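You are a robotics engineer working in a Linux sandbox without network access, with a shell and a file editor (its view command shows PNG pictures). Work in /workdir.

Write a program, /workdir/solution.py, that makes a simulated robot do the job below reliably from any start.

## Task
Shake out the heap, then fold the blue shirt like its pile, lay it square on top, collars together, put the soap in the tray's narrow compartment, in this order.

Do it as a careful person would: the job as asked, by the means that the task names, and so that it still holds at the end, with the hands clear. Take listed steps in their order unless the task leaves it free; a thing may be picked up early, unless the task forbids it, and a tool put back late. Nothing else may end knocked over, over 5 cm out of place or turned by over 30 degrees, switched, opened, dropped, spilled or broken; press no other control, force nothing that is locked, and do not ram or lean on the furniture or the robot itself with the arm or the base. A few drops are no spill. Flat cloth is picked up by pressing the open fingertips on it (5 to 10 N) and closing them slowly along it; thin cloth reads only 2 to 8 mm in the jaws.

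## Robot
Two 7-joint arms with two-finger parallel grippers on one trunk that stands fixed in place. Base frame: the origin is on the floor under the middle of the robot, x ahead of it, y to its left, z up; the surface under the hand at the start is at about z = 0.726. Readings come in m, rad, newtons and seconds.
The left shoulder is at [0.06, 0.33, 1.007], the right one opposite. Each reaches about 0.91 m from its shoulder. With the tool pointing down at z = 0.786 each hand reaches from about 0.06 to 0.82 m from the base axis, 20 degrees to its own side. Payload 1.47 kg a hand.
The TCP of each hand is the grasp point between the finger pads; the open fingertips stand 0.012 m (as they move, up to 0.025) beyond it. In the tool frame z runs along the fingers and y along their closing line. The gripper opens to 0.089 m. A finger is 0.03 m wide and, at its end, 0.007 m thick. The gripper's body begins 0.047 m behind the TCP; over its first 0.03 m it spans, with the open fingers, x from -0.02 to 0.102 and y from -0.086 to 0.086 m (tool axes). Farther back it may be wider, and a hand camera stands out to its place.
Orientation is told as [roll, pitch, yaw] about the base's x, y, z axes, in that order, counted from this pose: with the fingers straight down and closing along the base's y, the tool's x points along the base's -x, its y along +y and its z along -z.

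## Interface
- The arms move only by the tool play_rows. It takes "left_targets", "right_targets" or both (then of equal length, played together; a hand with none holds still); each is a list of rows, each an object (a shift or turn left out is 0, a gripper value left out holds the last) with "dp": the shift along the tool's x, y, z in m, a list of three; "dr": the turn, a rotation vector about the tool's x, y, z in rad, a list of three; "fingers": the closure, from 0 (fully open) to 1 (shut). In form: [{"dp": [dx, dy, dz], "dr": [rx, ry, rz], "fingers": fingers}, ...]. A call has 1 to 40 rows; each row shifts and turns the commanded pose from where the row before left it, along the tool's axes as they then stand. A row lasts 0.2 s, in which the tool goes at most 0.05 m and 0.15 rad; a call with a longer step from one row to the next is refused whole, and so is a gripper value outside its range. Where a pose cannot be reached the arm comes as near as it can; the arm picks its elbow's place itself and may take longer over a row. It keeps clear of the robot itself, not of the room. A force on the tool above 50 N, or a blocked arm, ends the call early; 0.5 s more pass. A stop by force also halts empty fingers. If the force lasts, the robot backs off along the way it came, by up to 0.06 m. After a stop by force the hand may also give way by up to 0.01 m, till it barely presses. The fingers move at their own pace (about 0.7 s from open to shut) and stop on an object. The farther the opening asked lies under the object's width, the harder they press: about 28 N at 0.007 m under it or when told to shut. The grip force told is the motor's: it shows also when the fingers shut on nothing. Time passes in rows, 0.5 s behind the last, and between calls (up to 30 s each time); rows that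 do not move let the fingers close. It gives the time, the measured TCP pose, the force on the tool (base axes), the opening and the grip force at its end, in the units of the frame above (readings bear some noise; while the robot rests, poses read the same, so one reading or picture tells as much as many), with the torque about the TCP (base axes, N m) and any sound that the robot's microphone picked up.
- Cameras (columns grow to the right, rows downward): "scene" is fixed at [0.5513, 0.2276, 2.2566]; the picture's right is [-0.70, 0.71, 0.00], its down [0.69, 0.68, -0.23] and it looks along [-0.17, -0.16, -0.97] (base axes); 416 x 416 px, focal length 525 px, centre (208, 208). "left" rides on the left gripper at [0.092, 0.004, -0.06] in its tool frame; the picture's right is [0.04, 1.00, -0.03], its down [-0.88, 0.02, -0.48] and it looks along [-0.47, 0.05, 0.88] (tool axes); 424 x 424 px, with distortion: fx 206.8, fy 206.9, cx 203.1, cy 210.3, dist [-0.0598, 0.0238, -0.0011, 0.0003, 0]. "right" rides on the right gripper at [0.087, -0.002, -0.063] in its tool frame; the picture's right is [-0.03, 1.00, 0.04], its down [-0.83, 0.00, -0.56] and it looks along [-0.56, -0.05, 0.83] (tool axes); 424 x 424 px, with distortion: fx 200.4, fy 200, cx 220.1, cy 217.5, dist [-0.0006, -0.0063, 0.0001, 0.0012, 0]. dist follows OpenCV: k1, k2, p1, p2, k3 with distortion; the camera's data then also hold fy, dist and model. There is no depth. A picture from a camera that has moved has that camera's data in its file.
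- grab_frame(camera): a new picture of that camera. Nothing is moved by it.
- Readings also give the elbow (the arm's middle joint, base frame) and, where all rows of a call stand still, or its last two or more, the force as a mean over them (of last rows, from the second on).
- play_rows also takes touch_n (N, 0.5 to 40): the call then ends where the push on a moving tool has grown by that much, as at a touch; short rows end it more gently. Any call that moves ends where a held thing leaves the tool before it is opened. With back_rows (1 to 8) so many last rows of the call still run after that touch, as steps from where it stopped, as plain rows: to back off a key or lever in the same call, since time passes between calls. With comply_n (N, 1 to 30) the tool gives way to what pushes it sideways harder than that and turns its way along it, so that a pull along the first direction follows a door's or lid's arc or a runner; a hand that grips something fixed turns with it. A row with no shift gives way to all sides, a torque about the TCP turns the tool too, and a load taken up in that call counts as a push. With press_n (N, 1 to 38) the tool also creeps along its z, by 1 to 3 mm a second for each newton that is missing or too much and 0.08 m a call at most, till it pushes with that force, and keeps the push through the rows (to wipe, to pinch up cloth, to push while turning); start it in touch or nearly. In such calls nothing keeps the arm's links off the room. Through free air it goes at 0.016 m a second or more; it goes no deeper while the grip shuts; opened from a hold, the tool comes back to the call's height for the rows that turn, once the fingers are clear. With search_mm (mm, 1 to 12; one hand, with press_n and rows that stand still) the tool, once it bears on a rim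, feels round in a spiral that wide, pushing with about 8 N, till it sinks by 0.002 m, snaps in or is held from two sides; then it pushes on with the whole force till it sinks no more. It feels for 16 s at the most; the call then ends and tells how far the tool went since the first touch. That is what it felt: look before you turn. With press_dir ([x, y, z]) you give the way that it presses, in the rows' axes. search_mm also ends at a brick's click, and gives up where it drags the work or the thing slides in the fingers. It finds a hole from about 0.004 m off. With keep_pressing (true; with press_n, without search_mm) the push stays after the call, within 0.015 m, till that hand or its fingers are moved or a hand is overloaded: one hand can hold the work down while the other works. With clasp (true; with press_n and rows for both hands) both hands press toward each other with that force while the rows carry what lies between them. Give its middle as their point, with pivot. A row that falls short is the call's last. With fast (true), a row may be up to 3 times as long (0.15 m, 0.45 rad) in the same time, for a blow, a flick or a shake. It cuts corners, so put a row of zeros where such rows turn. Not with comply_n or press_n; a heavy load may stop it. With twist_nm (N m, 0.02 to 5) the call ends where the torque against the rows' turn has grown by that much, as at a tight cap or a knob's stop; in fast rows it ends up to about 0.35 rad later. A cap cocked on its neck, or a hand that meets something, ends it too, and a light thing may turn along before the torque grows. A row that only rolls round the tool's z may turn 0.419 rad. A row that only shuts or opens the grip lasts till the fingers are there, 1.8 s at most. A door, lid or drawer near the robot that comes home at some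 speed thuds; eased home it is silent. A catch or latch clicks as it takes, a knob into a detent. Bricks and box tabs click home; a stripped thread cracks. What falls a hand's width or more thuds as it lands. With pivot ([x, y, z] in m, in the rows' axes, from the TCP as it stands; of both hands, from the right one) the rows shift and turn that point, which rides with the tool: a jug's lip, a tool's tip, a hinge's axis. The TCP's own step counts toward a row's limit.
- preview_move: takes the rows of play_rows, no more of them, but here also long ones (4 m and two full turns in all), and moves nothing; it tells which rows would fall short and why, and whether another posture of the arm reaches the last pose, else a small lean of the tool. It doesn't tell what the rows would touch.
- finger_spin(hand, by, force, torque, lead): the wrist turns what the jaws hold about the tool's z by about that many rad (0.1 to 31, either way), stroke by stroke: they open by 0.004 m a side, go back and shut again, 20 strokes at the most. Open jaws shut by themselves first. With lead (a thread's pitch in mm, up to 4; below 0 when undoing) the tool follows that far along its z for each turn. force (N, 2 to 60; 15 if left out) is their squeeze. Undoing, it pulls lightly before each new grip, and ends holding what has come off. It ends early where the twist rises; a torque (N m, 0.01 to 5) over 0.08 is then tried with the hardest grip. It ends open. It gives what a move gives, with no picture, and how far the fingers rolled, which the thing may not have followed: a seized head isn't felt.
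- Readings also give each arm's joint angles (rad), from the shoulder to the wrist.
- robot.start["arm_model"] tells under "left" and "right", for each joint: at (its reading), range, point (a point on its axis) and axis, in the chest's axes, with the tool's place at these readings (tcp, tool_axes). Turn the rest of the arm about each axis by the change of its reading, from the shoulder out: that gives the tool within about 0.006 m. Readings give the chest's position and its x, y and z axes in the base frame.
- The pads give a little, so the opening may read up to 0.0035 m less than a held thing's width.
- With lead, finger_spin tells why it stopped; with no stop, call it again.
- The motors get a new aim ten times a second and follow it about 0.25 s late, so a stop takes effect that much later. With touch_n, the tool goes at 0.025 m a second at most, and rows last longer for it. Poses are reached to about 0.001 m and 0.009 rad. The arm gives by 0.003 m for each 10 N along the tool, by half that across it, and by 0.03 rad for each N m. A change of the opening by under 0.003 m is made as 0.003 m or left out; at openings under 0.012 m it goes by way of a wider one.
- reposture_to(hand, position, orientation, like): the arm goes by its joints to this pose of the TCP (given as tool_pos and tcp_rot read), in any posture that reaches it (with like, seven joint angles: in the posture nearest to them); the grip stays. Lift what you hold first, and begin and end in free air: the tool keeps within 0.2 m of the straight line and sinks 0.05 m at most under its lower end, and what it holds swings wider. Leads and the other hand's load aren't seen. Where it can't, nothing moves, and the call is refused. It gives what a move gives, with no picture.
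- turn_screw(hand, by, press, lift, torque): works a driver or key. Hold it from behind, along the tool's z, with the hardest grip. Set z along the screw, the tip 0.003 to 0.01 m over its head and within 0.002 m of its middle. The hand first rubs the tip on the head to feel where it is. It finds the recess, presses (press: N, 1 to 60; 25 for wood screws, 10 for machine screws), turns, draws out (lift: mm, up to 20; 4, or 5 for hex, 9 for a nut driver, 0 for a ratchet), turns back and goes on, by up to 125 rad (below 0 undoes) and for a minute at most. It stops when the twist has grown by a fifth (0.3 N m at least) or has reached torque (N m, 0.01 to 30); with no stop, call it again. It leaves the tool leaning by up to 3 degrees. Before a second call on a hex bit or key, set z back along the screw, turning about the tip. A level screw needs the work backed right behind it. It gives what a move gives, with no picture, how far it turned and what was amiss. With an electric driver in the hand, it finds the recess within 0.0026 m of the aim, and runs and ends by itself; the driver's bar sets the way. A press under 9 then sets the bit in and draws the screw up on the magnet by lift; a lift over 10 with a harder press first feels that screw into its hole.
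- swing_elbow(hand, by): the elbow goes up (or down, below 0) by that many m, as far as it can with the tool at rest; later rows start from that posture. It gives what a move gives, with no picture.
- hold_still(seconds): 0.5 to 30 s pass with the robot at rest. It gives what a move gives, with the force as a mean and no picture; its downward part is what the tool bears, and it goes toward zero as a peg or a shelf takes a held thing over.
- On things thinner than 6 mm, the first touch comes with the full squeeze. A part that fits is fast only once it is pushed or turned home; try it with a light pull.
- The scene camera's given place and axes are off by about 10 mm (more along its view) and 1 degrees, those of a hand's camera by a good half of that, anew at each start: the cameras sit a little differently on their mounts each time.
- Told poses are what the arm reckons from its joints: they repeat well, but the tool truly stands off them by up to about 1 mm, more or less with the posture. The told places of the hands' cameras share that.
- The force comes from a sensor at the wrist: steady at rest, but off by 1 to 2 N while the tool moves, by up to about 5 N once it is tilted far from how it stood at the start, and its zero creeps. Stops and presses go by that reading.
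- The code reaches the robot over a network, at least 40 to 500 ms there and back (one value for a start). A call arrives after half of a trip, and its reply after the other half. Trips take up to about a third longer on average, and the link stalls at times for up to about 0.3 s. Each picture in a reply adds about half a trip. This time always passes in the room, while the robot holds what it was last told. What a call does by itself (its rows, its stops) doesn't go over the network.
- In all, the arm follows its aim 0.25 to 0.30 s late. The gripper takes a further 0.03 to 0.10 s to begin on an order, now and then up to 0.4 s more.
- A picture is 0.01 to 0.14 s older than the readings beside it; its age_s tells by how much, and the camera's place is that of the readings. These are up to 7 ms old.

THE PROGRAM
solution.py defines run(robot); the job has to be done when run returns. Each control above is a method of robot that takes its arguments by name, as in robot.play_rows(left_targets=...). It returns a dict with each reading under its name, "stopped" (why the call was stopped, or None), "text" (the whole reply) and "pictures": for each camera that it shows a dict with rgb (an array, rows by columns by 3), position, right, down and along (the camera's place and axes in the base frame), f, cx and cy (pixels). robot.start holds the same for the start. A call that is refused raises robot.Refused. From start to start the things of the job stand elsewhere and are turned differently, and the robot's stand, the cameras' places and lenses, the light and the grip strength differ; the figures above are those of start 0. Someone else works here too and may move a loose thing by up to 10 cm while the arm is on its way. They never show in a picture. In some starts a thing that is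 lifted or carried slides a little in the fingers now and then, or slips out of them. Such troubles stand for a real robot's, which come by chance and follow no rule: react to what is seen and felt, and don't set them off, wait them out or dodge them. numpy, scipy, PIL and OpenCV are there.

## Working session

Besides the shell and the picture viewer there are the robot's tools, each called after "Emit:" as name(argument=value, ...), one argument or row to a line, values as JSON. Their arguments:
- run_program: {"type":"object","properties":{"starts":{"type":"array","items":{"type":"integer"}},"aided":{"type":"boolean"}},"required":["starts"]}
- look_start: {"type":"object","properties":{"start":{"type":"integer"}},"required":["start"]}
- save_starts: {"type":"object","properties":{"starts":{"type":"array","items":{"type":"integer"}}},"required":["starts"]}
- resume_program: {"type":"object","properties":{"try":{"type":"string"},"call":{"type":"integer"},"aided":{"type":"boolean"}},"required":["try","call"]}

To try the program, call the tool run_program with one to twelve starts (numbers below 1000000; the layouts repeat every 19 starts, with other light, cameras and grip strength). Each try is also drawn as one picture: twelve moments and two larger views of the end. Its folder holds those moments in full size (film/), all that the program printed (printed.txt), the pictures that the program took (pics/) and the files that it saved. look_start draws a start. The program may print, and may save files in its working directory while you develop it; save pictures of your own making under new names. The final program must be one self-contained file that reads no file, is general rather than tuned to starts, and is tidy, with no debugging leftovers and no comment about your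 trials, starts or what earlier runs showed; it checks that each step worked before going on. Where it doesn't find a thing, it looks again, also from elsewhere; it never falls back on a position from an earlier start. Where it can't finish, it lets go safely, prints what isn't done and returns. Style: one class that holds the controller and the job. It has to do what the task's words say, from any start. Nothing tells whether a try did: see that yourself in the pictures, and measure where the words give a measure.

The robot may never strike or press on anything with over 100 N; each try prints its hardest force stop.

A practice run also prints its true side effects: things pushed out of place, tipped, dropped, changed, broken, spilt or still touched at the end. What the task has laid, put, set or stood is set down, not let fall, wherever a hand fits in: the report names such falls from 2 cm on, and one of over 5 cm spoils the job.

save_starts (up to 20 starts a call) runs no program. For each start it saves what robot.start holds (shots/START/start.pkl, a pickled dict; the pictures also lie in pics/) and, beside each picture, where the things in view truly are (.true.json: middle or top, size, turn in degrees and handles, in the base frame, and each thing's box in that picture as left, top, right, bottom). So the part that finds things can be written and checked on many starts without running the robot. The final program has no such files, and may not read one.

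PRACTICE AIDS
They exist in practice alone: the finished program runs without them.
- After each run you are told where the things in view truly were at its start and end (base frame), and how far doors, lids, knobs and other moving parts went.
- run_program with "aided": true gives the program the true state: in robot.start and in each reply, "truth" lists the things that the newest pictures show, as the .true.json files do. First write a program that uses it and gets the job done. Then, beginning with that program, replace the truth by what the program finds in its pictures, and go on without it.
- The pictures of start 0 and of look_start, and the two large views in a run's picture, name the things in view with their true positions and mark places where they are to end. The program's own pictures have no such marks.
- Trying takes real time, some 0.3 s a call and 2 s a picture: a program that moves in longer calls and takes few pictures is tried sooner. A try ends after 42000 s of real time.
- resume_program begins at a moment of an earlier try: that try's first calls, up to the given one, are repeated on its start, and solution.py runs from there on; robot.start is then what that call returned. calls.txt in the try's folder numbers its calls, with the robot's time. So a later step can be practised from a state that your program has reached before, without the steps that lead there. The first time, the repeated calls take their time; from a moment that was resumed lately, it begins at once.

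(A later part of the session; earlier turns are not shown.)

Emit:
run_program(
  starts=[270,271,272,273,274,275,276,277,278,279,280,281],
)

```text
start 270: the program ran to its end; ended at 630 s after 305 calls; force stops 0; side effects: none; picture: runs/038_start270/film.png
truly, at the start (base frame, m): blue shirt middle [0.555, 0.064, 0.777], its own corners (two of the hem, then the upper outer ends) [[0.494, 0.027, 0.739], [0.606, 0.063, 0.745], [0.57, -0.03, 0.738], [0.515, 0.096, 0.738]], the middle of its top edge [0.679, -0.003, 0.745], 13% lying open; soap middle [0.422, 0.392, 0.749], turned -145.0 degrees; tray's narrow compartment top [0.502, -0.479, 0.741], turned -85.0 degrees
truly, at the end (base frame, m): blue shirt middle [0.708, -0.463, 0.791], its own corners (two of the hem, then the upper outer ends) [[0.808, -0.428, 0.784], [0.85, -0.479, 0.788], [0.75, -0.387, 0.79], [0.748, -0.519, 0.781]], the middle of its top edge [0.888, -0.452, 0.782], 28% lying open; soap middle [0.5, -0.512, 0.753], turned 94.0 degrees; tray's narrow compartment top [0.499, -0.479, 0.741], turned -85.0 degrees

start 271: the program ran to its end; ended at 1330 s after 622 calls; force stops 0; side effects: none; picture: runs/038_start271/film.png
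truly, at the start (base frame, m): blue shirt middle [0.443, -0.12, 0.773], its own corners (two of the hem, then the upper outer ends) [[0.35, -0.122, 0.732], [0.455, -0.103, 0.731], [0.356, -0.24, 0.741], [0.379, -0.057, 0.73]], the middle of its top edge [0.55, -0.158, 0.733], 12% lying open; soap middle [0.338, 0.272, 0.743], turned 71.0 degrees; tray's narrow compartment top [0.255, -0.593, 0.733], turned -93.0 degrees; folded blue shirt middle [0.496, -0.611, 0.762], turned -92.0 degrees; washing basket middle [0.623, 0.207, 0.771], turned 11.0 degrees; folded blue shirt middle [0.513, -0.607, 0.742], turned -95.0 degrees; orange van tray middle [0.458, -0.605, 0.738], turned -93.0 degrees
truly, at the end (base frame, m): blue shirt middle [0.477, -0.606, 0.783], its own corners (two of the hem, then the upper outer ends) [[0.586, -0.587, 0.774], [0.608, -0.636, 0.776], [0.538, -0.541, 0.782], [0.499, -0.651, 0.776]], the middle of its top edge [0.66, -0.627, 0.774], 29% lying open; soap middle [0.25, -0.623, 0.747], turned 87.0 degrees; tray's narrow compartment top [0.257, -0.592, 0.733], turned -93.0 degrees

start 272: the program ran to its end; ended at 546 s after 288 calls; force stops 0; side effects: none; picture: runs/038_start272/film.png
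truly, at the start (base frame, m): blue shirt middle [0.556, 0.061, 0.773], its own corners (two of the hem, then the upper outer ends) [[0.649, 0.058, 0.732], [0.543, 0.044, 0.73], [0.65, 0.176, 0.741], [0.617, -0.006, 0.73]], the middle of its top edge [0.451, 0.105, 0.733], 12% lying open; soap middle [0.441, 0.458, 0.742], turned 74.0 degrees; tray's narrow compartment top [0.33, -0.384, 0.733], turned -98.0 degrees; washing basket middle [0.728, 0.418, 0.772], turned 5.0 degrees; folded blue shirt middle [0.564, -0.42, 0.762], turned -97.0 degrees; orange van tray middle [0.528, -0.411, 0.738], turned -98.0 degrees; folded blue shirt middle [0.581, -0.419, 0.742], turned -99.0 degrees
truly, at the end (base frame, m): blue shirt middle [0.553, -0.416, 0.784], its own corners (two of the hem, then the upper outer ends) [[0.697, -0.399, 0.776], [0.685, -0.447, 0.773], [0.627, -0.356, 0.773], [0.59, -0.462, 0.789]], the middle of its top edge [0.728, -0.431, 0.774], 28% lying open; soap middle [0.324, -0.419, 0.746], turned 84.0 degrees; tray's narrow compartment top [0.329, -0.387, 0.733], turned -96.0 degrees

start 273: the program ran to its end; ended at 1338 s after 583 calls; force stops 0; side effects: none; picture: runs/038_start273/film.png
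truly, at the start (base frame, m): blue shirt middle [0.572, -0.072, 0.775], its own corners (two of the hem, then the upper outer ends) [[0.666, -0.069, 0.735], [0.56, -0.089, 0.733], [0.659, 0.048, 0.743], [0.637, -0.135, 0.732]], the middle of its top edge [0.465, -0.034, 0.736], 12% lying open; soap middle [0.458, 0.304, 0.745], turned -36.0 degrees; tray's narrow compartment top [0.369, -0.515, 0.735], turned -96.0 degrees; folded blue shirt middle [0.611, -0.544, 0.765], turned -94.0 degrees; orange van tray middle [0.573, -0.536, 0.741], turned -96.0 degrees; folded blue shirt middle [0.628, -0.543, 0.744], turned -97.0 degrees
truly, at the end (base frame, m): blue shirt middle [0.599, -0.534, 0.786], its own corners (two of the hem, then the upper outer ends) [[0.733, -0.514, 0.786], [0.733, -0.598, 0.778], [0.649, -0.485, 0.776], [0.643, -0.561, 0.782]], the middle of its top edge [0.778, -0.543, 0.776], 29% lying open; soap middle [0.363, -0.548, 0.749], turned -94.0 degrees; tray's narrow compartment top [0.368, -0.517, 0.735], turned -94.0 degrees

start 274: the program ran to its end; ended at 740 s after 364 calls; force stops 0; side effects: none; picture: runs/038_start274/film.png
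truly, at the start (base frame, m): blue shirt middle [0.528, -0.054, 0.782], its own corners (two of the hem, then the upper outer ends) [[0.621, -0.048, 0.742], [0.517, -0.072, 0.74], [0.611, 0.069, 0.75], [0.595, -0.114, 0.739]], the middle of its top edge [0.419, -0.02, 0.743], 12% lying open; soap middle [0.417, 0.374, 0.751], turned 38.0 degrees; tray's narrow compartment top [0.342, -0.49, 0.742], turned -94.0 degrees; folded blue shirt middle [0.579, -0.511, 0.772], turned -93.0 degrees; orange van tray middle [0.542, -0.504, 0.747], turned -94.0 degrees; folded blue shirt middle [0.596, -0.51, 0.751], turned -95.0 degrees
truly, at the end (base frame, m): blue shirt middle [0.559, -0.504, 0.792], its own corners (two of the hem, then the upper outer ends) [[0.714, -0.458, 0.786], [0.689, -0.524, 0.783], [0.619, -0.441, 0.783], [0.588, -0.553, 0.791]], the middle of its top edge [0.742, -0.506, 0.783], 28% lying open; soap middle [0.335, -0.526, 0.755], turned -93.0 degrees; tray's narrow compartment top [0.339, -0.493, 0.742], turned -93.0 degrees

start 275: the program ran to its end; ended at 541 s after 273 calls; force stops 0; side effects: none; picture: runs/038_start275/film.png
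truly, at the start (base frame, m): blue shirt middle [0.495, -0.041, 0.777], its own corners (two of the hem, then the upper outer ends) [[0.401, -0.041, 0.737], [0.507, -0.023, 0.735], [0.405, -0.159, 0.745], [0.431, 0.024, 0.735]], the middle of its top edge [0.601, -0.08, 0.738], 12% lying open; soap middle [0.439, 0.245, 0.748], turned 100.0 degrees; tray's narrow compartment top [0.334, -0.543, 0.738], turned -95.0 degrees; washing basket middle [0.707, 0.312, 0.774], turned 3.0 degrees; folded blue shirt middle [0.572, -0.569, 0.767], turned -94.0 degrees
truly, at the end (base frame, m): blue shirt middle [0.554, -0.569, 0.787], its own corners (two of the hem, then the upper outer ends) [[0.683, -0.545, 0.78], [0.698, -0.604, 0.784], [0.624, -0.498, 0.787], [0.577, -0.61, 0.778]], the middle of its top edge [0.73, -0.607, 0.779], 29% lying open; soap middle [0.328, -0.581, 0.752], turned 83.0 degrees; tray's narrow compartment top [0.334, -0.549, 0.738], turned -96.0 degrees

start 276: the program ran to its end; ended at 2001 s after 823 calls; force stops 0; side effects: none; picture: runs/038_start276/film.png
truly, at the start (base frame, m): blue shirt middle [0.528, -0.152, 0.781], its own corners (two of the hem, then the upper outer ends) [[0.44, -0.124, 0.739], [0.571, -0.115, 0.743], [0.553, -0.225, 0.738], [0.483, -0.058, 0.738]], the middle of its top edge [0.613, -0.263, 0.744], 12% lying open; soap middle [0.453, 0.197, 0.75], turned -128.0 degrees; tray's narrow compartment top [0.325, -0.591, 0.741], turned -98.0 degrees; washing basket middle [0.755, 0.227, 0.777], turned -13.0 degrees
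truly, at the end (base frame, m): blue shirt middle [0.551, -0.079, 0.747], its own corners (two of the hem, then the upper outer ends) [[0.326, -0.324, 0.76], [0.618, -0.456, 0.742], [0.722, 0.019, 0.738], [0.34, 0.137, 0.738]], the middle of its top edge [0.633, 0.111, 0.748], 72% lying open; soap middle [0.319, -0.618, 0.754], turned -98.0 degrees; tray's narrow compartment top [0.325, -0.591, 0.741], turned -98.0 degrees
Not done: shaking out, folding and stacking the shirt (the shirt does not come to lie flat).

start 277: the program ran to its end; ended at 524 s after 251 calls; force stops 0; side effects: none; picture: runs/038_start277/film.png
truly, at the start (base frame, m): blue shirt middle [0.473, -0.025, 0.783], its own corners (two of the hem, then the upper outer ends) [[0.566, -0.022, 0.742], [0.461, -0.042, 0.741], [0.56, 0.096, 0.751], [0.538, -0.087, 0.74]], the middle of its top edge [0.366, 0.012, 0.743], 12% lying open; soap middle [0.353, 0.402, 0.752], turned 99.0 degrees; tray's narrow compartment top [0.282, -0.492, 0.743], turned -88.0 degrees; folded blue shirt middle [0.52, -0.487, 0.772], turned -87.0 degrees; folded blue shirt middle [0.536, -0.476, 0.752], turned -89.0 degrees; orange van tray middle [0.483, -0.485, 0.748], turned -88.0 degrees
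truly, at the end (base frame, m): blue shirt middle [0.502, -0.48, 0.793], its own corners (two of the hem, then the upper outer ends) [[0.647, -0.432, 0.786], [0.638, -0.488, 0.784], [0.543, -0.404, 0.784], [0.548, -0.523, 0.792]], the middle of its top edge [0.68, -0.464, 0.784], 28% lying open; soap middle [0.281, -0.529, 0.755], turned 95.0 degrees; tray's narrow compartment top [0.28, -0.493, 0.743], turned -85.0 degrees

start 278: the program ran to its end; ended at 822 s after 405 calls; force stops 0; side effects: none; picture: runs/038_start278/film.png
truly, at the start (base frame, m): blue shirt middle [0.559, 0.079, 0.761], its own corners (two of the hem, then the upper outer ends) [[0.506, 0.109, 0.741], [0.58, 0.108, 0.73], [0.489, -0.063, 0.729], [0.518, 0.12, 0.729]], the middle of its top edge [0.691, 0.027, 0.732], 15% lying open; soap middle [0.461, 0.34, 0.742], turned 52.0 degrees; tray's narrow compartment top [0.382, -0.425, 0.732], turned -94.0 degrees; folded blue shirt middle [0.636, -0.446, 0.762], turned -93.0 degrees; orange van tray middle [0.596, -0.44, 0.738], turned -94.0 degrees; folded blue shirt middle [0.654, -0.442, 0.741], turned -95.0 degrees
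truly, at the end (base frame, m): blue shirt middle [0.618, -0.434, 0.784], its own corners (two of the hem, then the upper outer ends) [[0.754, -0.412, 0.783], [0.737, -0.462, 0.782], [0.665, -0.368, 0.773], [0.664, -0.476, 0.781]], the middle of its top edge [0.798, -0.447, 0.773], 28% lying open; soap middle [0.372, -0.454, 0.746], turned 89.0 degrees; tray's narrow compartment top [0.378, -0.423, 0.732], turned -91.0 degrees

start 279: the program ran to its end; ended at 797 s after 409 calls; force stops 0; side effects: none; picture: runs/038_start279/film.png
truly, at the start (base frame, m): blue shirt middle [0.547, 0.013, 0.775], its own corners (two of the hem, then the upper outer ends) [[0.455, -0.006, 0.734], [0.555, 0.032, 0.733], [0.482, -0.121, 0.743], [0.472, 0.064, 0.732]], the middle of its top edge [0.659, -0.005, 0.735], 12% lying open; soap middle [0.373, 0.371, 0.745], turned -24.0 degrees; tray's narrow compartment top [0.466, -0.513, 0.735], turned -81.0 degrees; washing basket middle [0.68, 0.39, 0.776], turned 14.0 degrees
truly, at the end (base frame, m): blue shirt middle [0.679, -0.484, 0.785], its own corners (two of the hem, then the upper outer ends) [[0.796, -0.416, 0.776], [0.82, -0.482, 0.785], [0.715, -0.407, 0.784], [0.725, -0.528, 0.776]], the middle of its top edge [0.863, -0.467, 0.776], 28% lying open; soap middle [0.472, -0.549, 0.749], turned -81.0 degrees; tray's narrow compartment top [0.467, -0.517, 0.735], turned -82.0 degrees

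start 280: the program ran to its end; ended at 638 s after 311 calls; force stops 0; side effects: none; picture: runs/038_start280/film.png
truly, at the start (base frame, m): blue shirt middle [0.502, -0.161, 0.765], its own corners (two of the hem, then the upper outer ends) [[0.595, -0.155, 0.725], [0.491, -0.179, 0.723], [0.585, -0.038, 0.733], [0.569, -0.221, 0.722]], the middle of its top edge [0.393, -0.127, 0.726], 12% lying open; soap middle [0.339, 0.229, 0.734], turned -178.0 degrees; tray's narrow compartment top [0.33, -0.64, 0.725], turned -88.0 degrees; folded blue shirt middle [0.552, -0.637, 0.755], turned -87.0 degrees; washing basket middle [0.579, 0.245, 0.761], turned 16.0 degrees; orange van tray middle [0.518, -0.634, 0.73], turned -88.0 degrees; folded blue shirt middle [0.567, -0.628, 0.734], turned -89.0 degrees
truly, at the end (base frame, m): blue shirt middle [0.542, -0.632, 0.776], its own corners (two of the hem, then the upper outer ends) [[0.68, -0.586, 0.768], [0.666, -0.649, 0.766], [0.571, -0.574, 0.765], [0.598, -0.676, 0.774]], the middle of its top edge [0.724, -0.624, 0.766], 27% lying open; soap middle [0.321, -0.676, 0.737], turned 90.0 degrees; tray's narrow compartment top [0.326, -0.642, 0.725], turned -87.0 degrees

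start 281: the program ran to its end; ended at 652 s after 288 calls; force stops 0; side effects: none; picture: runs/038_start281/film.png
truly, at the start (base frame, m): blue shirt middle [0.498, -0.016, 0.764], its own corners (two of the hem, then the upper outer ends) [[0.41, -0.032, 0.726], [0.532, -0.028, 0.725], [0.48, -0.176, 0.73], [0.438, 0.034, 0.725]], the middle of its top edge [0.613, -0.063, 0.728], 13% lying open; soap middle [0.388, 0.294, 0.738], turned -168.0 degrees; tray's narrow compartment top [0.341, -0.521, 0.728], turned -94.0 degrees; washing basket middle [0.706, 0.303, 0.765], turned -2.0 degrees
truly, at the end (base frame, m): blue shirt middle [0.575, -0.536, 0.778], its own corners (two of the hem, then the upper outer ends) [[0.719, -0.498, 0.779], [0.702, -0.554, 0.77], [0.638, -0.468, 0.769], [0.615, -0.594, 0.78]], the middle of its top edge [0.76, -0.529, 0.769], 28% lying open; soap middle [0.336, -0.558, 0.742], turned 88.0 degrees; tray's narrow compartment top [0.34, -0.525, 0.728], turned -92.0 degrees
```

```bash
cd /workdir; ls runs | tail -20; ls runs/038_276 runs/038_276/film; cat runs/038_276/printed.txt; wc solution.py; cmp solution.py /tmp/final_038.py
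```

```text
037_start243
037_start244
037_start245
037_start246
037_start248
037_start252
037_start253
037_start265
038_start270
038_start271
038_start272
038_start273
038_start274
038_start275
038_start276
038_start277
038_start278
038_start279
038_start280
038_start281
 1254  8404 71642 solution.pyls: cannot access 'runs/038_276': No such file or directory
ls: cannot access 'runs/038_276/film': No such file or directory
cat: runs/038_276/printed.txt: No such file or directory
```

```bash
cd /workdir; sed -n 1,520p solution.py
```

```text
"""Shake out a heaped shirt, fold it like its pile, stack it there, and put the soap in the tray."""
from collections import namedtuple
from contextlib import suppress
from itertools import product, starmap

import cv2
import numpy as np
from scipy import ndimage, optimize
from scipy.spatial.transform import Rotation

HANDS = ("left", "right")
CAMERAS = HANDS + ("scene",)
OTHER = {"left": "right", "right": "left"}
SIDE = {"left": 1, "right": -1}
TOLD_ZERO = np.diag([-1.0, 1.0, -1.0])      # tool axes at a told orientation of zero
CAMERA_AHEAD = np.diag([1.0, -1.0, -1.0])   # tool axes with the fingers down and the camera towards +x
UPPER_ARM, FOREARM = 0.2977, 0.351
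WRIST_TO_TIP = (0.076, 0.272)               # along the tool's x and z
TIP_TO_CAMERA = (0.09, 0.0, -0.085)
FINGERTIP = 0.025                           # shut fingertips beyond the TCP
JAWS = 0.089
REACH = 0.909
HALF_BENCH = 0.6
WALL_SIDE = 0.52                            # the left hand keeps to the right of this v
TRAY_RIM, SOAP_TOP, PILE_TOP = 0.017, 0.026, 0.043

# The cut of the shirt: length from the hem, and half width, from the hem's corner to the collar.
HALF_CUT = np.array([[0, 0.241], [0.392, 0.241], [0.380, 0.292], [0.503, 0.368], [0.668, 0.073], [0.65, 0.025]])
CUT = np.vstack([HALF_CUT, HALF_CUT[::-1] * [1, -1]])
SHOULDER = np.array([0.58, 0.23])
HALF_BODY = np.vstack([np.linspace([0, 0.02], [0, 0.21], 8), np.linspace([0.02, 0.241], [0.36, 0.241], 12), np.linspace([0.602, 0.19], HALF_CUT[4], 5)])
BODY = np.vstack([HALF_BODY, HALF_BODY[::-1] * [1, -1]])      # the rim that shows wherever the sleeves lie
HALF_COLLAR = np.array([[-0.022, 0.008], [-0.02, 0.025], [-0.012, 0.052], [0, 0.076], [-0.019, 0.094], [-0.028, 0.112], [-0.038, 0.132]])
COLLAR = np.vstack([HALF_COLLAR, HALF_COLLAR * [1, -1]])      # the rim round the collar, from the middle between its tips
SHIRT_LENGTH = 0.675

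Box = namedtuple("Box", "centre angle size")


class Trouble(Exception):
    """A step did not work."""


def unit(angle):
    return np.stack([np.cos(angle), np.sin(angle)], -1)


def heading(vector):
    vector = np.asarray(vector)
    return np.arctan2(vector[..., 1], vector[..., 0])


def wrap(angle, near=0.0, period=2 * np.pi):
    return (angle - near + period / 2) % period - period / 2 + near


def norm(vector):
    return np.linalg.norm(vector, axis=-1)


def tool_axes(yaw, lean):
    """Tool turned by yaw about the vertical, then tipped so that its fingers lean along the 2-vector lean."""
    yaw, lean = np.asarray(yaw, float), np.asarray(lean, float)
    zero = np.zeros_like(yaw)
    tip = Rotation.from_rotvec(np.stack([lean[..., 1], -lean[..., 0], zero], -1))
    return tip * Rotation.from_rotvec(np.stack([zero, zero, yaw], -1)) * Rotation.from_matrix(CAMERA_AHEAD)


def as_goal(pose):
    return dict(at=pose[:3], yaw=pose[3], lean=pose[4:])


def project(picture, points):
    """Pixel (column, row) of base-frame points; far outside the picture for those the lens cannot see."""
    rays = np.asarray(points, float) - picture["position"]
    depth = np.maximum(rays @ picture["along"], 1e-3)
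    x, y = rays @ picture["right"] / depth, rays @ picture["down"] / depth
    k1, k2, p1, p2, k3 = picture.get("dist", np.zeros(5))
    r2 = np.minimum(x * x + y * y, 3.0)
    gain = 1 + r2 * (k1 + r2 * (k2 + r2 * k3))
    x, y = x * gain + 2 * p1 * x * y + p2 * (r2 + 2 * x * x), y * gain + p1 * (r2 + 2 * y * y) + 2 * p2 * x * y
    pixels = np.stack([picture["cx"] + picture["f"] * x, picture["cy"] + picture.get("fy", picture["f"]) * y], -1)
    return np.where(r2[..., None] < 3.0, pixels - 0.5, -1e3)


def camera_axes(picture):
    return np.stack([picture["right"], picture["down"], picture["along"]], 1)


def remounted(picture, error):
    """The picture with its camera turned and shifted along its own axes by the six values of error."""
    axes = camera_axes(picture)
    right, down, along = (axes @ Rotation.from_rotvec(error[:3]).as_matrix()).T
    return {**picture, "position": picture["position"] + axes @ error[3:], "right": right, "down": down, "along": along}


def blur(image, sigma):
    return cv2.GaussianBlur(image.astype(np.float32), (0, 0), sigma)


def grown(mask, cells):
    """The mask widened by so many cells, or narrowed if that is below zero."""
    if cells < 0:
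        return ~grown(~mask, -cells)
    return cv2.distanceTransform((~mask).astype(np.uint8), cv2.DIST_L2, 5) <= cells


def colour_ratio(image, over, under):
    """Log ratio of two colour channels: it hardly changes with the brightness."""
    image = blur(image, 0.8) + 4
    return np.log(image[..., over] / image[..., under])


def largest_blob(mask, clean=3):
    mask = cv2.morphologyEx(mask.astype(np.uint8), cv2.MORPH_OPEN, np.ones((clean, clean), np.uint8))
    outlines, _ = cv2.findContours(mask, cv2.RETR_EXTERNAL, cv2.CHAIN_APPROX_NONE)
    blob = np.zeros_like(mask)
    if outlines:
        cv2.drawContours(blob, [max(outlines, key=cv2.contourArea)], 0, 1, -1)
    return blob > 0


def flat_axes(angle):
    """Rows: the direction of this heading, and the one to its left."""
    return unit(angle + np.array([0, np.pi / 2]))


def corners(box):
    return box.centre + np.array([[1, 1], [1, -1], [-1, -1], [-1, 1]]) * box.size / 2 @ flat_axes(box.angle)


def box_around(points, near):
    """The box around points that hugs most of their hull, its length taken along the side nearest to the heading near."""
    angles = near + np.arange(-np.pi / 4, np.pi / 4, 0.003)
    hull = turned(resampled(cv2.convexHull(points.astype(np.float32))[:, 0], 0.002)[:, None], -angles)
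    angle = angles[np.minimum(hull - hull.min(0), hull.max(0) - hull).min(-1).clip(0, 0.008).sum(0).argmin()]
    local = turned(points, -angle)
    return Box((local.min(0) + local.max(0)) / 2 @ flat_axes(angle), angle, np.ptp(local, axis=0))


def resampled(outline, spacing):
    """Evenly spaced points round a closed outline."""
    outline = np.vstack([outline, outline[:1]])
    run = np.r_[0, np.cumsum(norm(np.diff(outline, axis=0)))]
    return np.stack([np.interp(np.arange(0, run[-1], spacing), run, column) for column in outline.T], -1)


def depth_map(mask, cell):
    """How far each cell lies inside the mask; below zero outside it."""
    inner, outer = (cv2.distanceTransform(part.astype(np.uint8), cv2.DIST_L2, 5) for part in (mask, ~mask))
    return (inner - outer) * cell


def lattice(*ranges):
    """All combinations of values from these ranges, one to a row."""
    return np.stack(np.meshgrid(*ranges), -1).reshape(-1, len(ranges))


def turned(points, angle):
    c, s = np.cos(angle), np.sin(angle)
    return np.stack([c * points[..., 0] - s * points[..., 1], s * points[..., 0] + c * points[..., 1]], -1)


class ShirtJob:
    """Controller and job. Places are given in the bench frame: u inwards from the bench's near edge,
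    v to the left of its middle, h above its top."""

    CELL = 0.002
    MAP_U = np.arange(0.80, -0.12, -CELL)
    MAP_V = np.arange(0.70, -0.76, -CELL)

    def __init__(self, robot):
        self.robot = robot
        self.state = robot.start
        self.shoulder = {h: np.array([0.06, 0.33 * SIDE[h], 1.007]) for h in HANDS}
        self.chance = np.random.default_rng(0)
        self.cells = np.stack(np.meshgrid(self.MAP_U, self.MAP_V, indexing="ij"), -1)
        self.shakes_left = self.turnovers = 0
        self.forget()

    def forget(self):
        """Know nothing of the room but that there is a bench ahead."""
        self.origin, self.turn = np.array([0.25, -0.15, 0.726]), 0.0
        self.mount, self.bench_blue = {camera: np.zeros(6) for camera in CAMERAS}, {}
        self.tray = self.tray_home = self.pile = self.basket = self.basket_home = self.basket_rim = self.soap_place = None

    # ---------------------------------------------------------------- frames and motion

    def call(self, control, **arguments):
        try:
            reply = getattr(self.robot, control)(**arguments)
        except self.robot.Refused as refusal:
            raise Trouble(str(refusal)) from refusal
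        if "left_tool_pos" in reply:
            self.state = reply
        return reply

    def bench_axes(self):
        c, s = np.cos(self.turn), np.sin(self.turn)
        return np.array([[c, -s, 0], [s, c, 0], [0, 0, 1]])

    def to_base(self, points):
        return np.asarray(points, float) @ self.bench_axes().T + self.origin

    def to_bench(self, points):
        return (np.asarray(points, float) - self.origin) @ self.bench_axes()

    def axes(self, hand):
        """Tool axes of a hand in the base frame, as columns."""
        return Rotation.from_euler("xyz", self.state[hand + "_tcp_rot"]).as_matrix() @ TOLD_ZERO

    def place(self, hand):
        """Place of a hand's fingertips."""
        return self.to_bench(self.state[hand + "_tool_pos"] + FINGERTIP * self.axes(hand)[:, 2])

    def force(self, hand):
        return np.array(self.state[hand + "_wrist_force"]) @ self.bench_axes()

    def holds(self, hand):
        return 0.0008 < self.state[hand + "_gripper_width"] < 0.025

    def holds_soap(self, hand):
        return 0.019 < self.state[hand + "_gripper_width"] < 0.06 and self.state[hand + "_finger_force"] > 5

    def from_shoulder(self, hand, points):
        return np.asarray(points, float) - self.to_bench(self.shoulder[hand])[:np.shape(points)[-1]]

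    def outward(self, hand, points):
        """Heading from a hand's shoulder to these places."""
        return heading(self.from_shoulder(hand, points))

    def pose(self, hand):
        """(u, v, h, yaw, lean along u, lean along v) of a hand."""
        axes = self.bench_axes().T @ self.axes(hand)
        flat = norm(axes[:2, 2])
        lean = axes[:2, 2] / max(flat, 1e-9) * np.arctan2(flat, -axes[2, 2])
        camera = CAMERA_AHEAD @ tool_axes(0.0, lean).inv().apply(axes[:, 0])
        place = self.place(hand)
        return np.r_[place, wrap(heading(camera), self.outward(hand, place)), lean]

    def reachable(self, hand, poses):
        """The poses, drawn in to the arm's reach and leaning outwards or inwards as far as that takes."""
        poses = np.array(poses, float)
        arm = self.from_shoulder(hand, poses[:, :3])
        excess = np.maximum(1 - np.sqrt(REACH ** 2 - arm[:, 2] ** 2) / norm(arm[:, :2]), 0)
        poses[:, :2] -= arm[:, :2] * excess[:, None]
        arm = self.from_shoulder(hand, poses[:, :3])
        length, tool = norm(arm), np.hypot(*WRIST_TO_TIP)
        wrist = np.interp(length, [0.765, 0.919], [0.605, 0.642])
        slack = np.arccos(np.clip((length ** 2 + tool ** 2 - wrist ** 2) / (2 * length * tool), -1, 1))
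        least = np.arccos(-arm[:, 2] / norm(arm)) - np.arctan2(*WRIST_TO_TIP) - slack
        room = (norm(arm[:, :2]) - np.interp(arm[:, 2], [0.0, 0.3], [0.19, 0.12])) / tool
        most = np.arcsin(np.minimum(room, 0.9)) + 5 * np.maximum(room - 0.9, 0) - np.arctan2(*WRIST_TO_TIP)
        out = unit(heading(arm))
        lean = (poses[:, 4:] * out).sum(1)
        poses[:, 4:] += out * (np.maximum(np.minimum(lean, most), least) - lean)[:, None]
        return poses

    def move(self, *legs, speed=0.5, **options):
        """Play legs one after the other. A leg maps hands to their goals (at, yaw, lean, gap; each optional)
        and may give its own speed or least number of rows. A goal with a place and no lean is upright.
        Tells whether the hands got there."""
        hands = [h for h in HANDS if any(h in leg for leg in legs)]
        track = {h: [self.pose(h)] for h in hands}
        gaps = {h: [] for h in hands}
        share = np.linspace(0, 1, 25)
        for leg in legs:
            step = 0.198 * min(leg.get("speed", speed), 0.24 if options else 0.74)
            swing = 0.14 if step < 0.05 else 0.36
            lines, cost = {}, np.full(len(share) - 1, 1e-9)
            for h in hands:
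                goal, first = leg.get(h, {}), track[h][-1]
                at = goal.get("at", first[:3])
                last = np.r_[at, goal.get("yaw", first[3]), goal.get("lean", (0, 0) if "at" in goal else first[4:])]
                fit = (lambda poses: self.reachable(h, poses)) if "at" in goal else np.array
                lines[h] = fit(first + share[:, None] * (fit([last])[0] - first))
                lines[h] += (1 - share[:, None]) * (first - lines[h][0])
                axes = tool_axes(lines[h][:, 3], lines[h][:, 4:])
                cost = np.max([cost, (axes[:-1].inv() * axes[1:]).magnitude() / swing,
                               norm(np.diff(lines[h][:, :3] - axes.apply([0, 0, FINGERTIP]), axis=0)) / step], 0)
            cost = np.r_[0, np.cumsum(cost)]
            marks = np.linspace(0, cost[-1], max(leg.get("rows", 1), int(np.ceil(cost[-1]))) + 1)[1:]
            for h in hands:
                track[h] += list(np.stack([np.interp(marks, cost, column) for column in lines[h].T], -1))
                gaps[h] += [leg.get(h, {}).get("gap")] * len(marks)
        rows = {}
        for h in hands:
            poses = np.array(track[h])
            axes = tool_axes(poses[:, 3], poses[:, 4:])
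            shifts = axes[:-1].inv().apply(np.diff(poses[:, :3] - axes.apply([0, 0, FINGERTIP]), axis=0))
            turns = (axes[:-1].inv() * axes[1:]).as_rotvec()
            if norm(shifts).max() > 0.0499 or norm(turns).max() > 0.1499:
                options["fast"] = True
            rows[h] = [{"dp": dp.tolist(), "dr": dr.tolist(), **({} if gap is None else {"fingers": 1 - float(gap) / JAWS})}
                       for dp, dr, gap in zip(shifts, turns, gaps[h])]
        for start in range(0, len(rows[hands[0]]), 40):
            reply = self.call("play_rows", **{h + "_targets": rows[h][start:start + 40] for h in hands}, **options)
            if reply["stopped"] or any(norm(self.place(h) - track[h][:start + 41][-1][:3]) > 0.035 for h in hands):
                return False
        return True

    def go(self, *legs, **options):
        if not self.move(*legs, **options):
            raise Trouble(self.state["stopped"] or "a hand fell short of its goal")

    def shifted(self, hand, by, **more):
        """A goal that keeps the hand's lean."""
        return dict(at=self.place(hand) + by, lean=self.pose(hand)[4:], **more)

    def arm_line(self, hand, pose):
        """Shoulder, elbow, wrist and fingertips at a pose, with the elbow straight above the line to the wrist."""
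        shoulder = self.to_bench(self.shoulder[hand])
        wrist = pose[:3] - tool_axes(pose[3], pose[4:]).apply([WRIST_TO_TIP[0], 0, WRIST_TO_TIP[1]])
        arm = wrist - shoulder
        slope = np.arcsin(arm[2] / norm(arm)) + np.arccos(np.clip((arm @ arm + UPPER_ARM ** 2 - FOREARM ** 2) / (2 * UPPER_ARM * norm(arm)), -1, 1))
        return np.array([shoulder, shoulder + UPPER_ARM * np.r_[np.cos(slope) * unit(heading(arm)), np.sin(slope)], wrist, pose[:3]])

    def reposture(self, hand, pose):
        """Go to a pose by the joints, ending with the elbow straight above the line to the wrist."""
        shoulder, elbow, wrist, _ = self.arm_line(hand, pose)
        out = heading(wrist - shoulder)
        lift = np.arctan2((elbow - shoulder)[:2] @ unit(out), (elbow - shoulder)[2]) - 0.177
        bend = np.arccos(np.clip((elbow - shoulder) @ (wrist - elbow) / UPPER_ARM / norm(wrist - elbow), -1, 1)) + 0.4
        like = [-SIDE[hand] * (out + self.turn), lift, 0, bend, 0, np.pi - pose[4:] @ unit(out) - lift - bend, SIDE[hand] * wrap(pose[3] - out)]
        axes = self.bench_axes() @ tool_axes(pose[3], pose[4:]).as_matrix()
        self.call("reposture_to", hand=hand, position=(self.to_base(pose[:3]) - FINGERTIP * axes[:, 2]).tolist(), like=[float(q) for q in like],
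                  orientation=Rotation.from_matrix(axes @ TOLD_ZERO).as_euler("xyz").tolist())

    def travel(self, goals):
        """Take empty hands through free air to their goals by the joints, which keeps the elbows up."""
        for hands in (list(goals), list(goals)[::-1]):
            try:
                for h in hands:
                    pose = self.reachable(h, [[*goals[h]["at"], goals[h]["yaw"], *goals[h].get("lean", (0, 0))]])[0]
                    if norm(pose - self.pose(h)) > 0.03:
                        self.reposture(h, pose)
                return
            except Trouble:
                pass
        self.go(goals)

    def straighten(self, hand):
        """Bring back an elbow that has wandered sideways; the hand has to be in free air."""
        joints = self.state[hand + "_joint angles"]
        if max(abs(joints[2]), abs(joints[4])) > (0.3 if self.to_bench(self.shoulder[hand])[1] > WALL_SIDE - 0.11 else 0.7):
            self.reposture(hand, self.pose(hand))

    def farthest(self, hand, v, height, spare=0.015):
        """The greatest u that a hand reaches at this v and height."""
        shoulder = self.to_bench(self.shoulder[hand])
        return shoulder[0] + np.sqrt(max((REACH - spare) ** 2 - (v - shoulder[1]) ** 2 - (height - shoulder[2]) ** 2, 0))

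    def level_grip(self, hand, at, yaw, slack=0.03, **more):
        """A goal that leans only as far as the reach demands. If that is more than slack, the yaw gives way
        so that both fingertips stay equally high."""
        out, lean = self.outward(hand, at), self.reachable(hand, [[*at, 0, 0, 0]])[0, 4:]
        if norm(lean) > slack:
            play = np.interp(norm(lean), [0.3, 0.8], [0.7, 0.2])
            yaw = np.clip(wrap(yaw, out, np.pi), out - play, out + play)
            lean = lean @ unit(out) / np.cos(yaw - out) * unit(yaw)
        return dict(at=np.add(at, [0, 0, 0.015 * np.sin(norm(lean))]), yaw=yaw, lean=lean, **more)

    # ---------------------------------------------------------------- cameras

    def picture(self, camera):
        return {**remounted(self.call("grab_frame", camera=camera)["pictures"][camera], self.mount[camera]), "camera": camera}

    def view_pose(self, hand, eye, target, yaw=None):
        """The pose that has a hand's camera at eye, with the target in the middle of what the fingers leave free."""
        yaw = self.outward(hand, target) if yaw is None else yaw
        lean = (np.arctan2(np.subtract(target, eye[:2]) @ unit(yaw), eye[2]) + 0.33) * unit(yaw)
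        return self.reachable(hand, [[*(eye - tool_axes(yaw, lean).apply(TIP_TO_CAMERA)), yaw, *lean]])[0]

    def pose_above(self, hand, target, height):
        arm = self.from_shoulder(hand, target)
        back = norm(arm) - np.clip(norm(arm) - 0.2 * height, 0.38, 0.72)
        return self.view_pose(hand, np.r_[target - back * unit(heading(arm)), height], target)

    def rest_pose(self, hand):
        """At rest the left hand watches the free part of the bench and the right one the tray."""
        if hand == "left":
            return self.view_pose(hand, np.array([0.12, 0.17, 0.68]), [0.29, 0.17], 0.0)
        return self.pose_above(hand, self.tray.centre if self.tray else np.array([0.29, -0.4]), 0.66)

    def rest(self, *hands):
        self.travel({h: as_goal(self.rest_pose(h)) for h in hands or HANDS})

    def look_at(self, hand, target, height):
        self.travel({hand: as_goal(self.pose_above(hand, target, height))})
        return self.picture(hand)

    def top_view(self, picture, height=0.003):
        """The picture laid on the map of the bench at this height, and which cells it covers."""
        coarse = cv2.resize(self.cells, None, fx=0.2, fy=0.2, interpolation=cv2.INTER_AREA)
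        pixels = project(picture, self.to_base(np.dstack([coarse, np.full(coarse.shape[:2], height)])))
        pixels = cv2.resize(pixels.astype(np.float32), self.cells.shape[1::-1], interpolation=cv2.INTER_LINEAR)
        seen = ((pixels > 1) & (pixels < len(picture["rgb"]) - 2)).all(-1)
        return cv2.remap(np.ascontiguousarray(picture["rgb"]), pixels, None, cv2.INTER_LINEAR), seen

    def bench_grain(self, picture):
        """The mottling of the bench top in a picture, and where that top is bare."""
        view, seen = self.top_view(picture, 0.0)
        u, v = self.cells[..., 0], self.cells[..., 1]
        area = seen & (u > 0.02) & (u < 0.75) & (v > -0.6) & (v < 0.45)
        grey = np.log(view.sum(-1) + 12.0)
        bare = area.copy()
        for tone, spread in ((colour_ratio(view, 2, 0), 0.22), (grey, 0.6)):
            bare &= np.abs(blur(tone, 2) - np.median(tone[area & (np.abs(v) < 0.3)])) < spread
        return np.tanh((blur(grey, 1.8) - blur(grey, 8)) / 0.04), bare

    def calibrate(self, shots):
        """Find how the cameras sit on their mounts, and the bench's height, from patches of the bench top
        that two pictures share."""
        half, search = 20, 18
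        grains = [self.bench_grain(picture) for _, picture in shots]
        pairs, places = [], []
        for a, (grain_a, bare_a) in enumerate(grains):
            for b, (grain_b, bare_b) in enumerate(grains[:a]):
                shared = grown(bare_a & bare_b, -half)
                for row, column in np.argwhere(shared[40:-40:16, 40:-40:16]) * 16 + 40:
                    around = lambda image, r: image[row - r:row + r + 1, column - r:column + r + 1]
                    match = cv2.matchTemplate(around(grain_b, half + search), around(grain_a, half), cv2.TM_CCOEFF_NORMED)
                    i, j = np.unravel_index(match.argmax(), match.shape)
                    if match[i, j] > 0.55 and 0 < min(i, j) and max(i, j) < 2 * search and (match > 0.85 * match[i, j]).sum() < 40:
                        peak = [(line[2] - line[0]) / (4 * line[1] - 2 * line[0] - 2 * line[2] + 1e-9)
                                for line in (match[i - 1:i + 2, j], match[i, j - 1:j + 2])]
                        at = self.cells[row, column]
                        pairs.append((a, b))
                        places.append([[*at, 0], [*(at - (np.array([i, j]) + peak - search) * self.CELL), 0]])
        if len(pairs) < 40:
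            raise Trouble("the bench top is not seen well enough")
        pairs, places = np.array(pairs), self.to_base(places)
        axes = np.array([camera_axes(picture) for _, picture in shots])[pairs]
        eyes = np.array([picture["position"] for _, picture in shots])[pairs]
        cameras = np.array([CAMERAS.index(camera) for camera, _ in shots])[pairs]
        rays = np.einsum("nkji,nkj->nki", axes, places - eyes)
        doubt = np.r_[np.repeat([0.012, 0.005, 0.012, 0.005, 0.02, 0.015], 3), 0.015]

        def misfit(scaled):
            errors = (scaled * doubt)[:-1].reshape(-1, 6)
            turned = np.einsum("nkij,nkj->nki", axes @ Rotation.from_rotvec(errors[:, :3]).as_matrix()[cameras], rays)
            moved = eyes + np.einsum("nkij,nkj->nki", axes, errors[cameras, 3:])
            hits = moved + turned * (self.origin[2] + scaled[-1] * doubt[-1] - moved[..., 2:]) / turned[..., 2:]
            return (hits[:, 0] - hits[:, 1])[:, :2]

        scaled = np.zeros(len(doubt))
        for tolerance in (0.03, 0.01, 0.005, 0.003, 0.002, 0.0015):
            weight = 1 / (1 + (norm(misfit(scaled)) / tolerance) ** 2)[:, None] / tolerance
            scaled = optimize.least_squares(lambda x: np.r_[(misfit(x) * weight).ravel(), x], scaled, max_nfev=4).x
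        self.mount = dict(zip(CAMERAS, (scaled * doubt)[:-1].reshape(-1, 6)))
        self.origin[2] += scaled[-1] * doubt[-1]

    # ---------------------------------------------------------------- finding the rigid things

    def sample(self, image, points):
        """Values of a map at places on the bench."""
        index = (self.cells[0, 0] - points) / self.CELL
        return ndimage.map_coordinates(image.astype(np.float32), np.moveaxis(index, -1, 0), order=1, mode="nearest")

    def inside(self, box, margin=0.0):
        return (np.abs((self.cells - box.centre) @ flat_axes(box.angle).T) < box.size / 2 + margin).all(-1)

    def tints(self, picture, height):
        """Maps of how much bluer and how much greener than the bench top things are. A camera's first picture
        tells how blue that top looks to it."""
        view, seen = self.top_view(picture, height)
        blue, green = colour_ratio(view, 2, 0), colour_ratio(view, 1, 0)
        u, v = self.cells[..., 0], self.cells[..., 1]
        bluest = self.bench_blue.get(picture["camera"], 0.05) + 0.2
        bench = seen & (u > 0) & (u < 0.75) & (np.abs(v) < 0.55) & (blue > -0.7) & (blue < bluest) & (view.max(-1) < 220)
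        if not bench.any():
            raise Trouble("the bench is not in view")
        self.bench_blue.setdefault(picture["camera"], np.median(blue[bench]))
        return [(tint - np.median(tint[bench])) * seen for tint in (blue, green)]

    def find_tray(self, picture, near):
        """The tray's box. Once its size is known, it is placed by its narrow compartment, which no shirt hides."""
        blue, green = self.tints(picture, TRAY_RIM)
        orange = -np.max([blue + green, 2.5 * blue, 5 * green], 0)
        orange = orange > np.clip(0.45 * np.percentile(orange, 99.3), 0.35, 0.7)
        orange &= grown(largest_blob(grown(orange, 12) | (blue > 0.4) & grown(orange, 90)), 2)
        orange &= grown(grown(orange, -2), 6)
        if orange.sum() < 1500:
            return None
        seen = box_around(self.cells[orange], near)
        if not self.tray_home:
            return seen if 1.35 < seen.size[0] / seen.size[1] < 1.75 and 0.25 < seen.size[1] < 0.38 else None
        missing = self.tray_home.size - seen.size
        if abs(missing[1]) > 0.03 or missing[0] < -0.03:
            return None
        return Box(seen.centre + missing[0] / 2 * unit(seen.angle), seen.angle, self.tray_home.size)

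    def find_pile(self, picture, tray, height=0.04):
        blue, _ = self.tints(picture, height)
        pile = largest_blob((blue > 0.15) & self.inside(tray, 0.01), 7)
        return box_around(self.cells[pile], tray.angle) if pile.sum() * self.CELL ** 2 > 0.07 else None

    def find_soap(self, picture):
        blue, green = self.tints(picture, SOAP_TOP)
        green = blur(np.minimum(green - 0.6 * blue, green), 1.5) * (np.abs(self.cells[..., 1]) < 0.6) * (self.cells[..., 0] > -0.04)
        soap = green > max(0.12, 0.4 * green.max())
        soap = largest_blob(grown(grown(soap, 4), -4), 5)
        if not 0.001 < soap.sum() * self.CELL ** 2 < 0.008:
            return None
        box = box_around(self.cells[soap], 0.0)
        return box if box.size[0] > box.size[1] else box_around(self.cells[soap], np.pi / 2)

    def lines_in(self, pictures, height, feature):
        """Map of the lines that the pictures agree on at this height."""
        total, count = 0.0, 0.3
        for picture in pictures:
            view, seen = self.top_view(picture, height)
            seen = grown(seen, -5)
            total, count = total + np.tanh(feature(np.log(view + 8.0))) * seen, count + seen
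        return total / count

    def find_bench(self, pictures, tray):
        """Put the bench frame, which is roughly right already, on the bench's near and right edges."""
        def edge(axis, offsets, stretch, angles):
            steps = self.lines_in(pictures, 0.0, lambda view: norm(np.gradient(blur(view, 1.5), axis=axis)) / 0.06)
```

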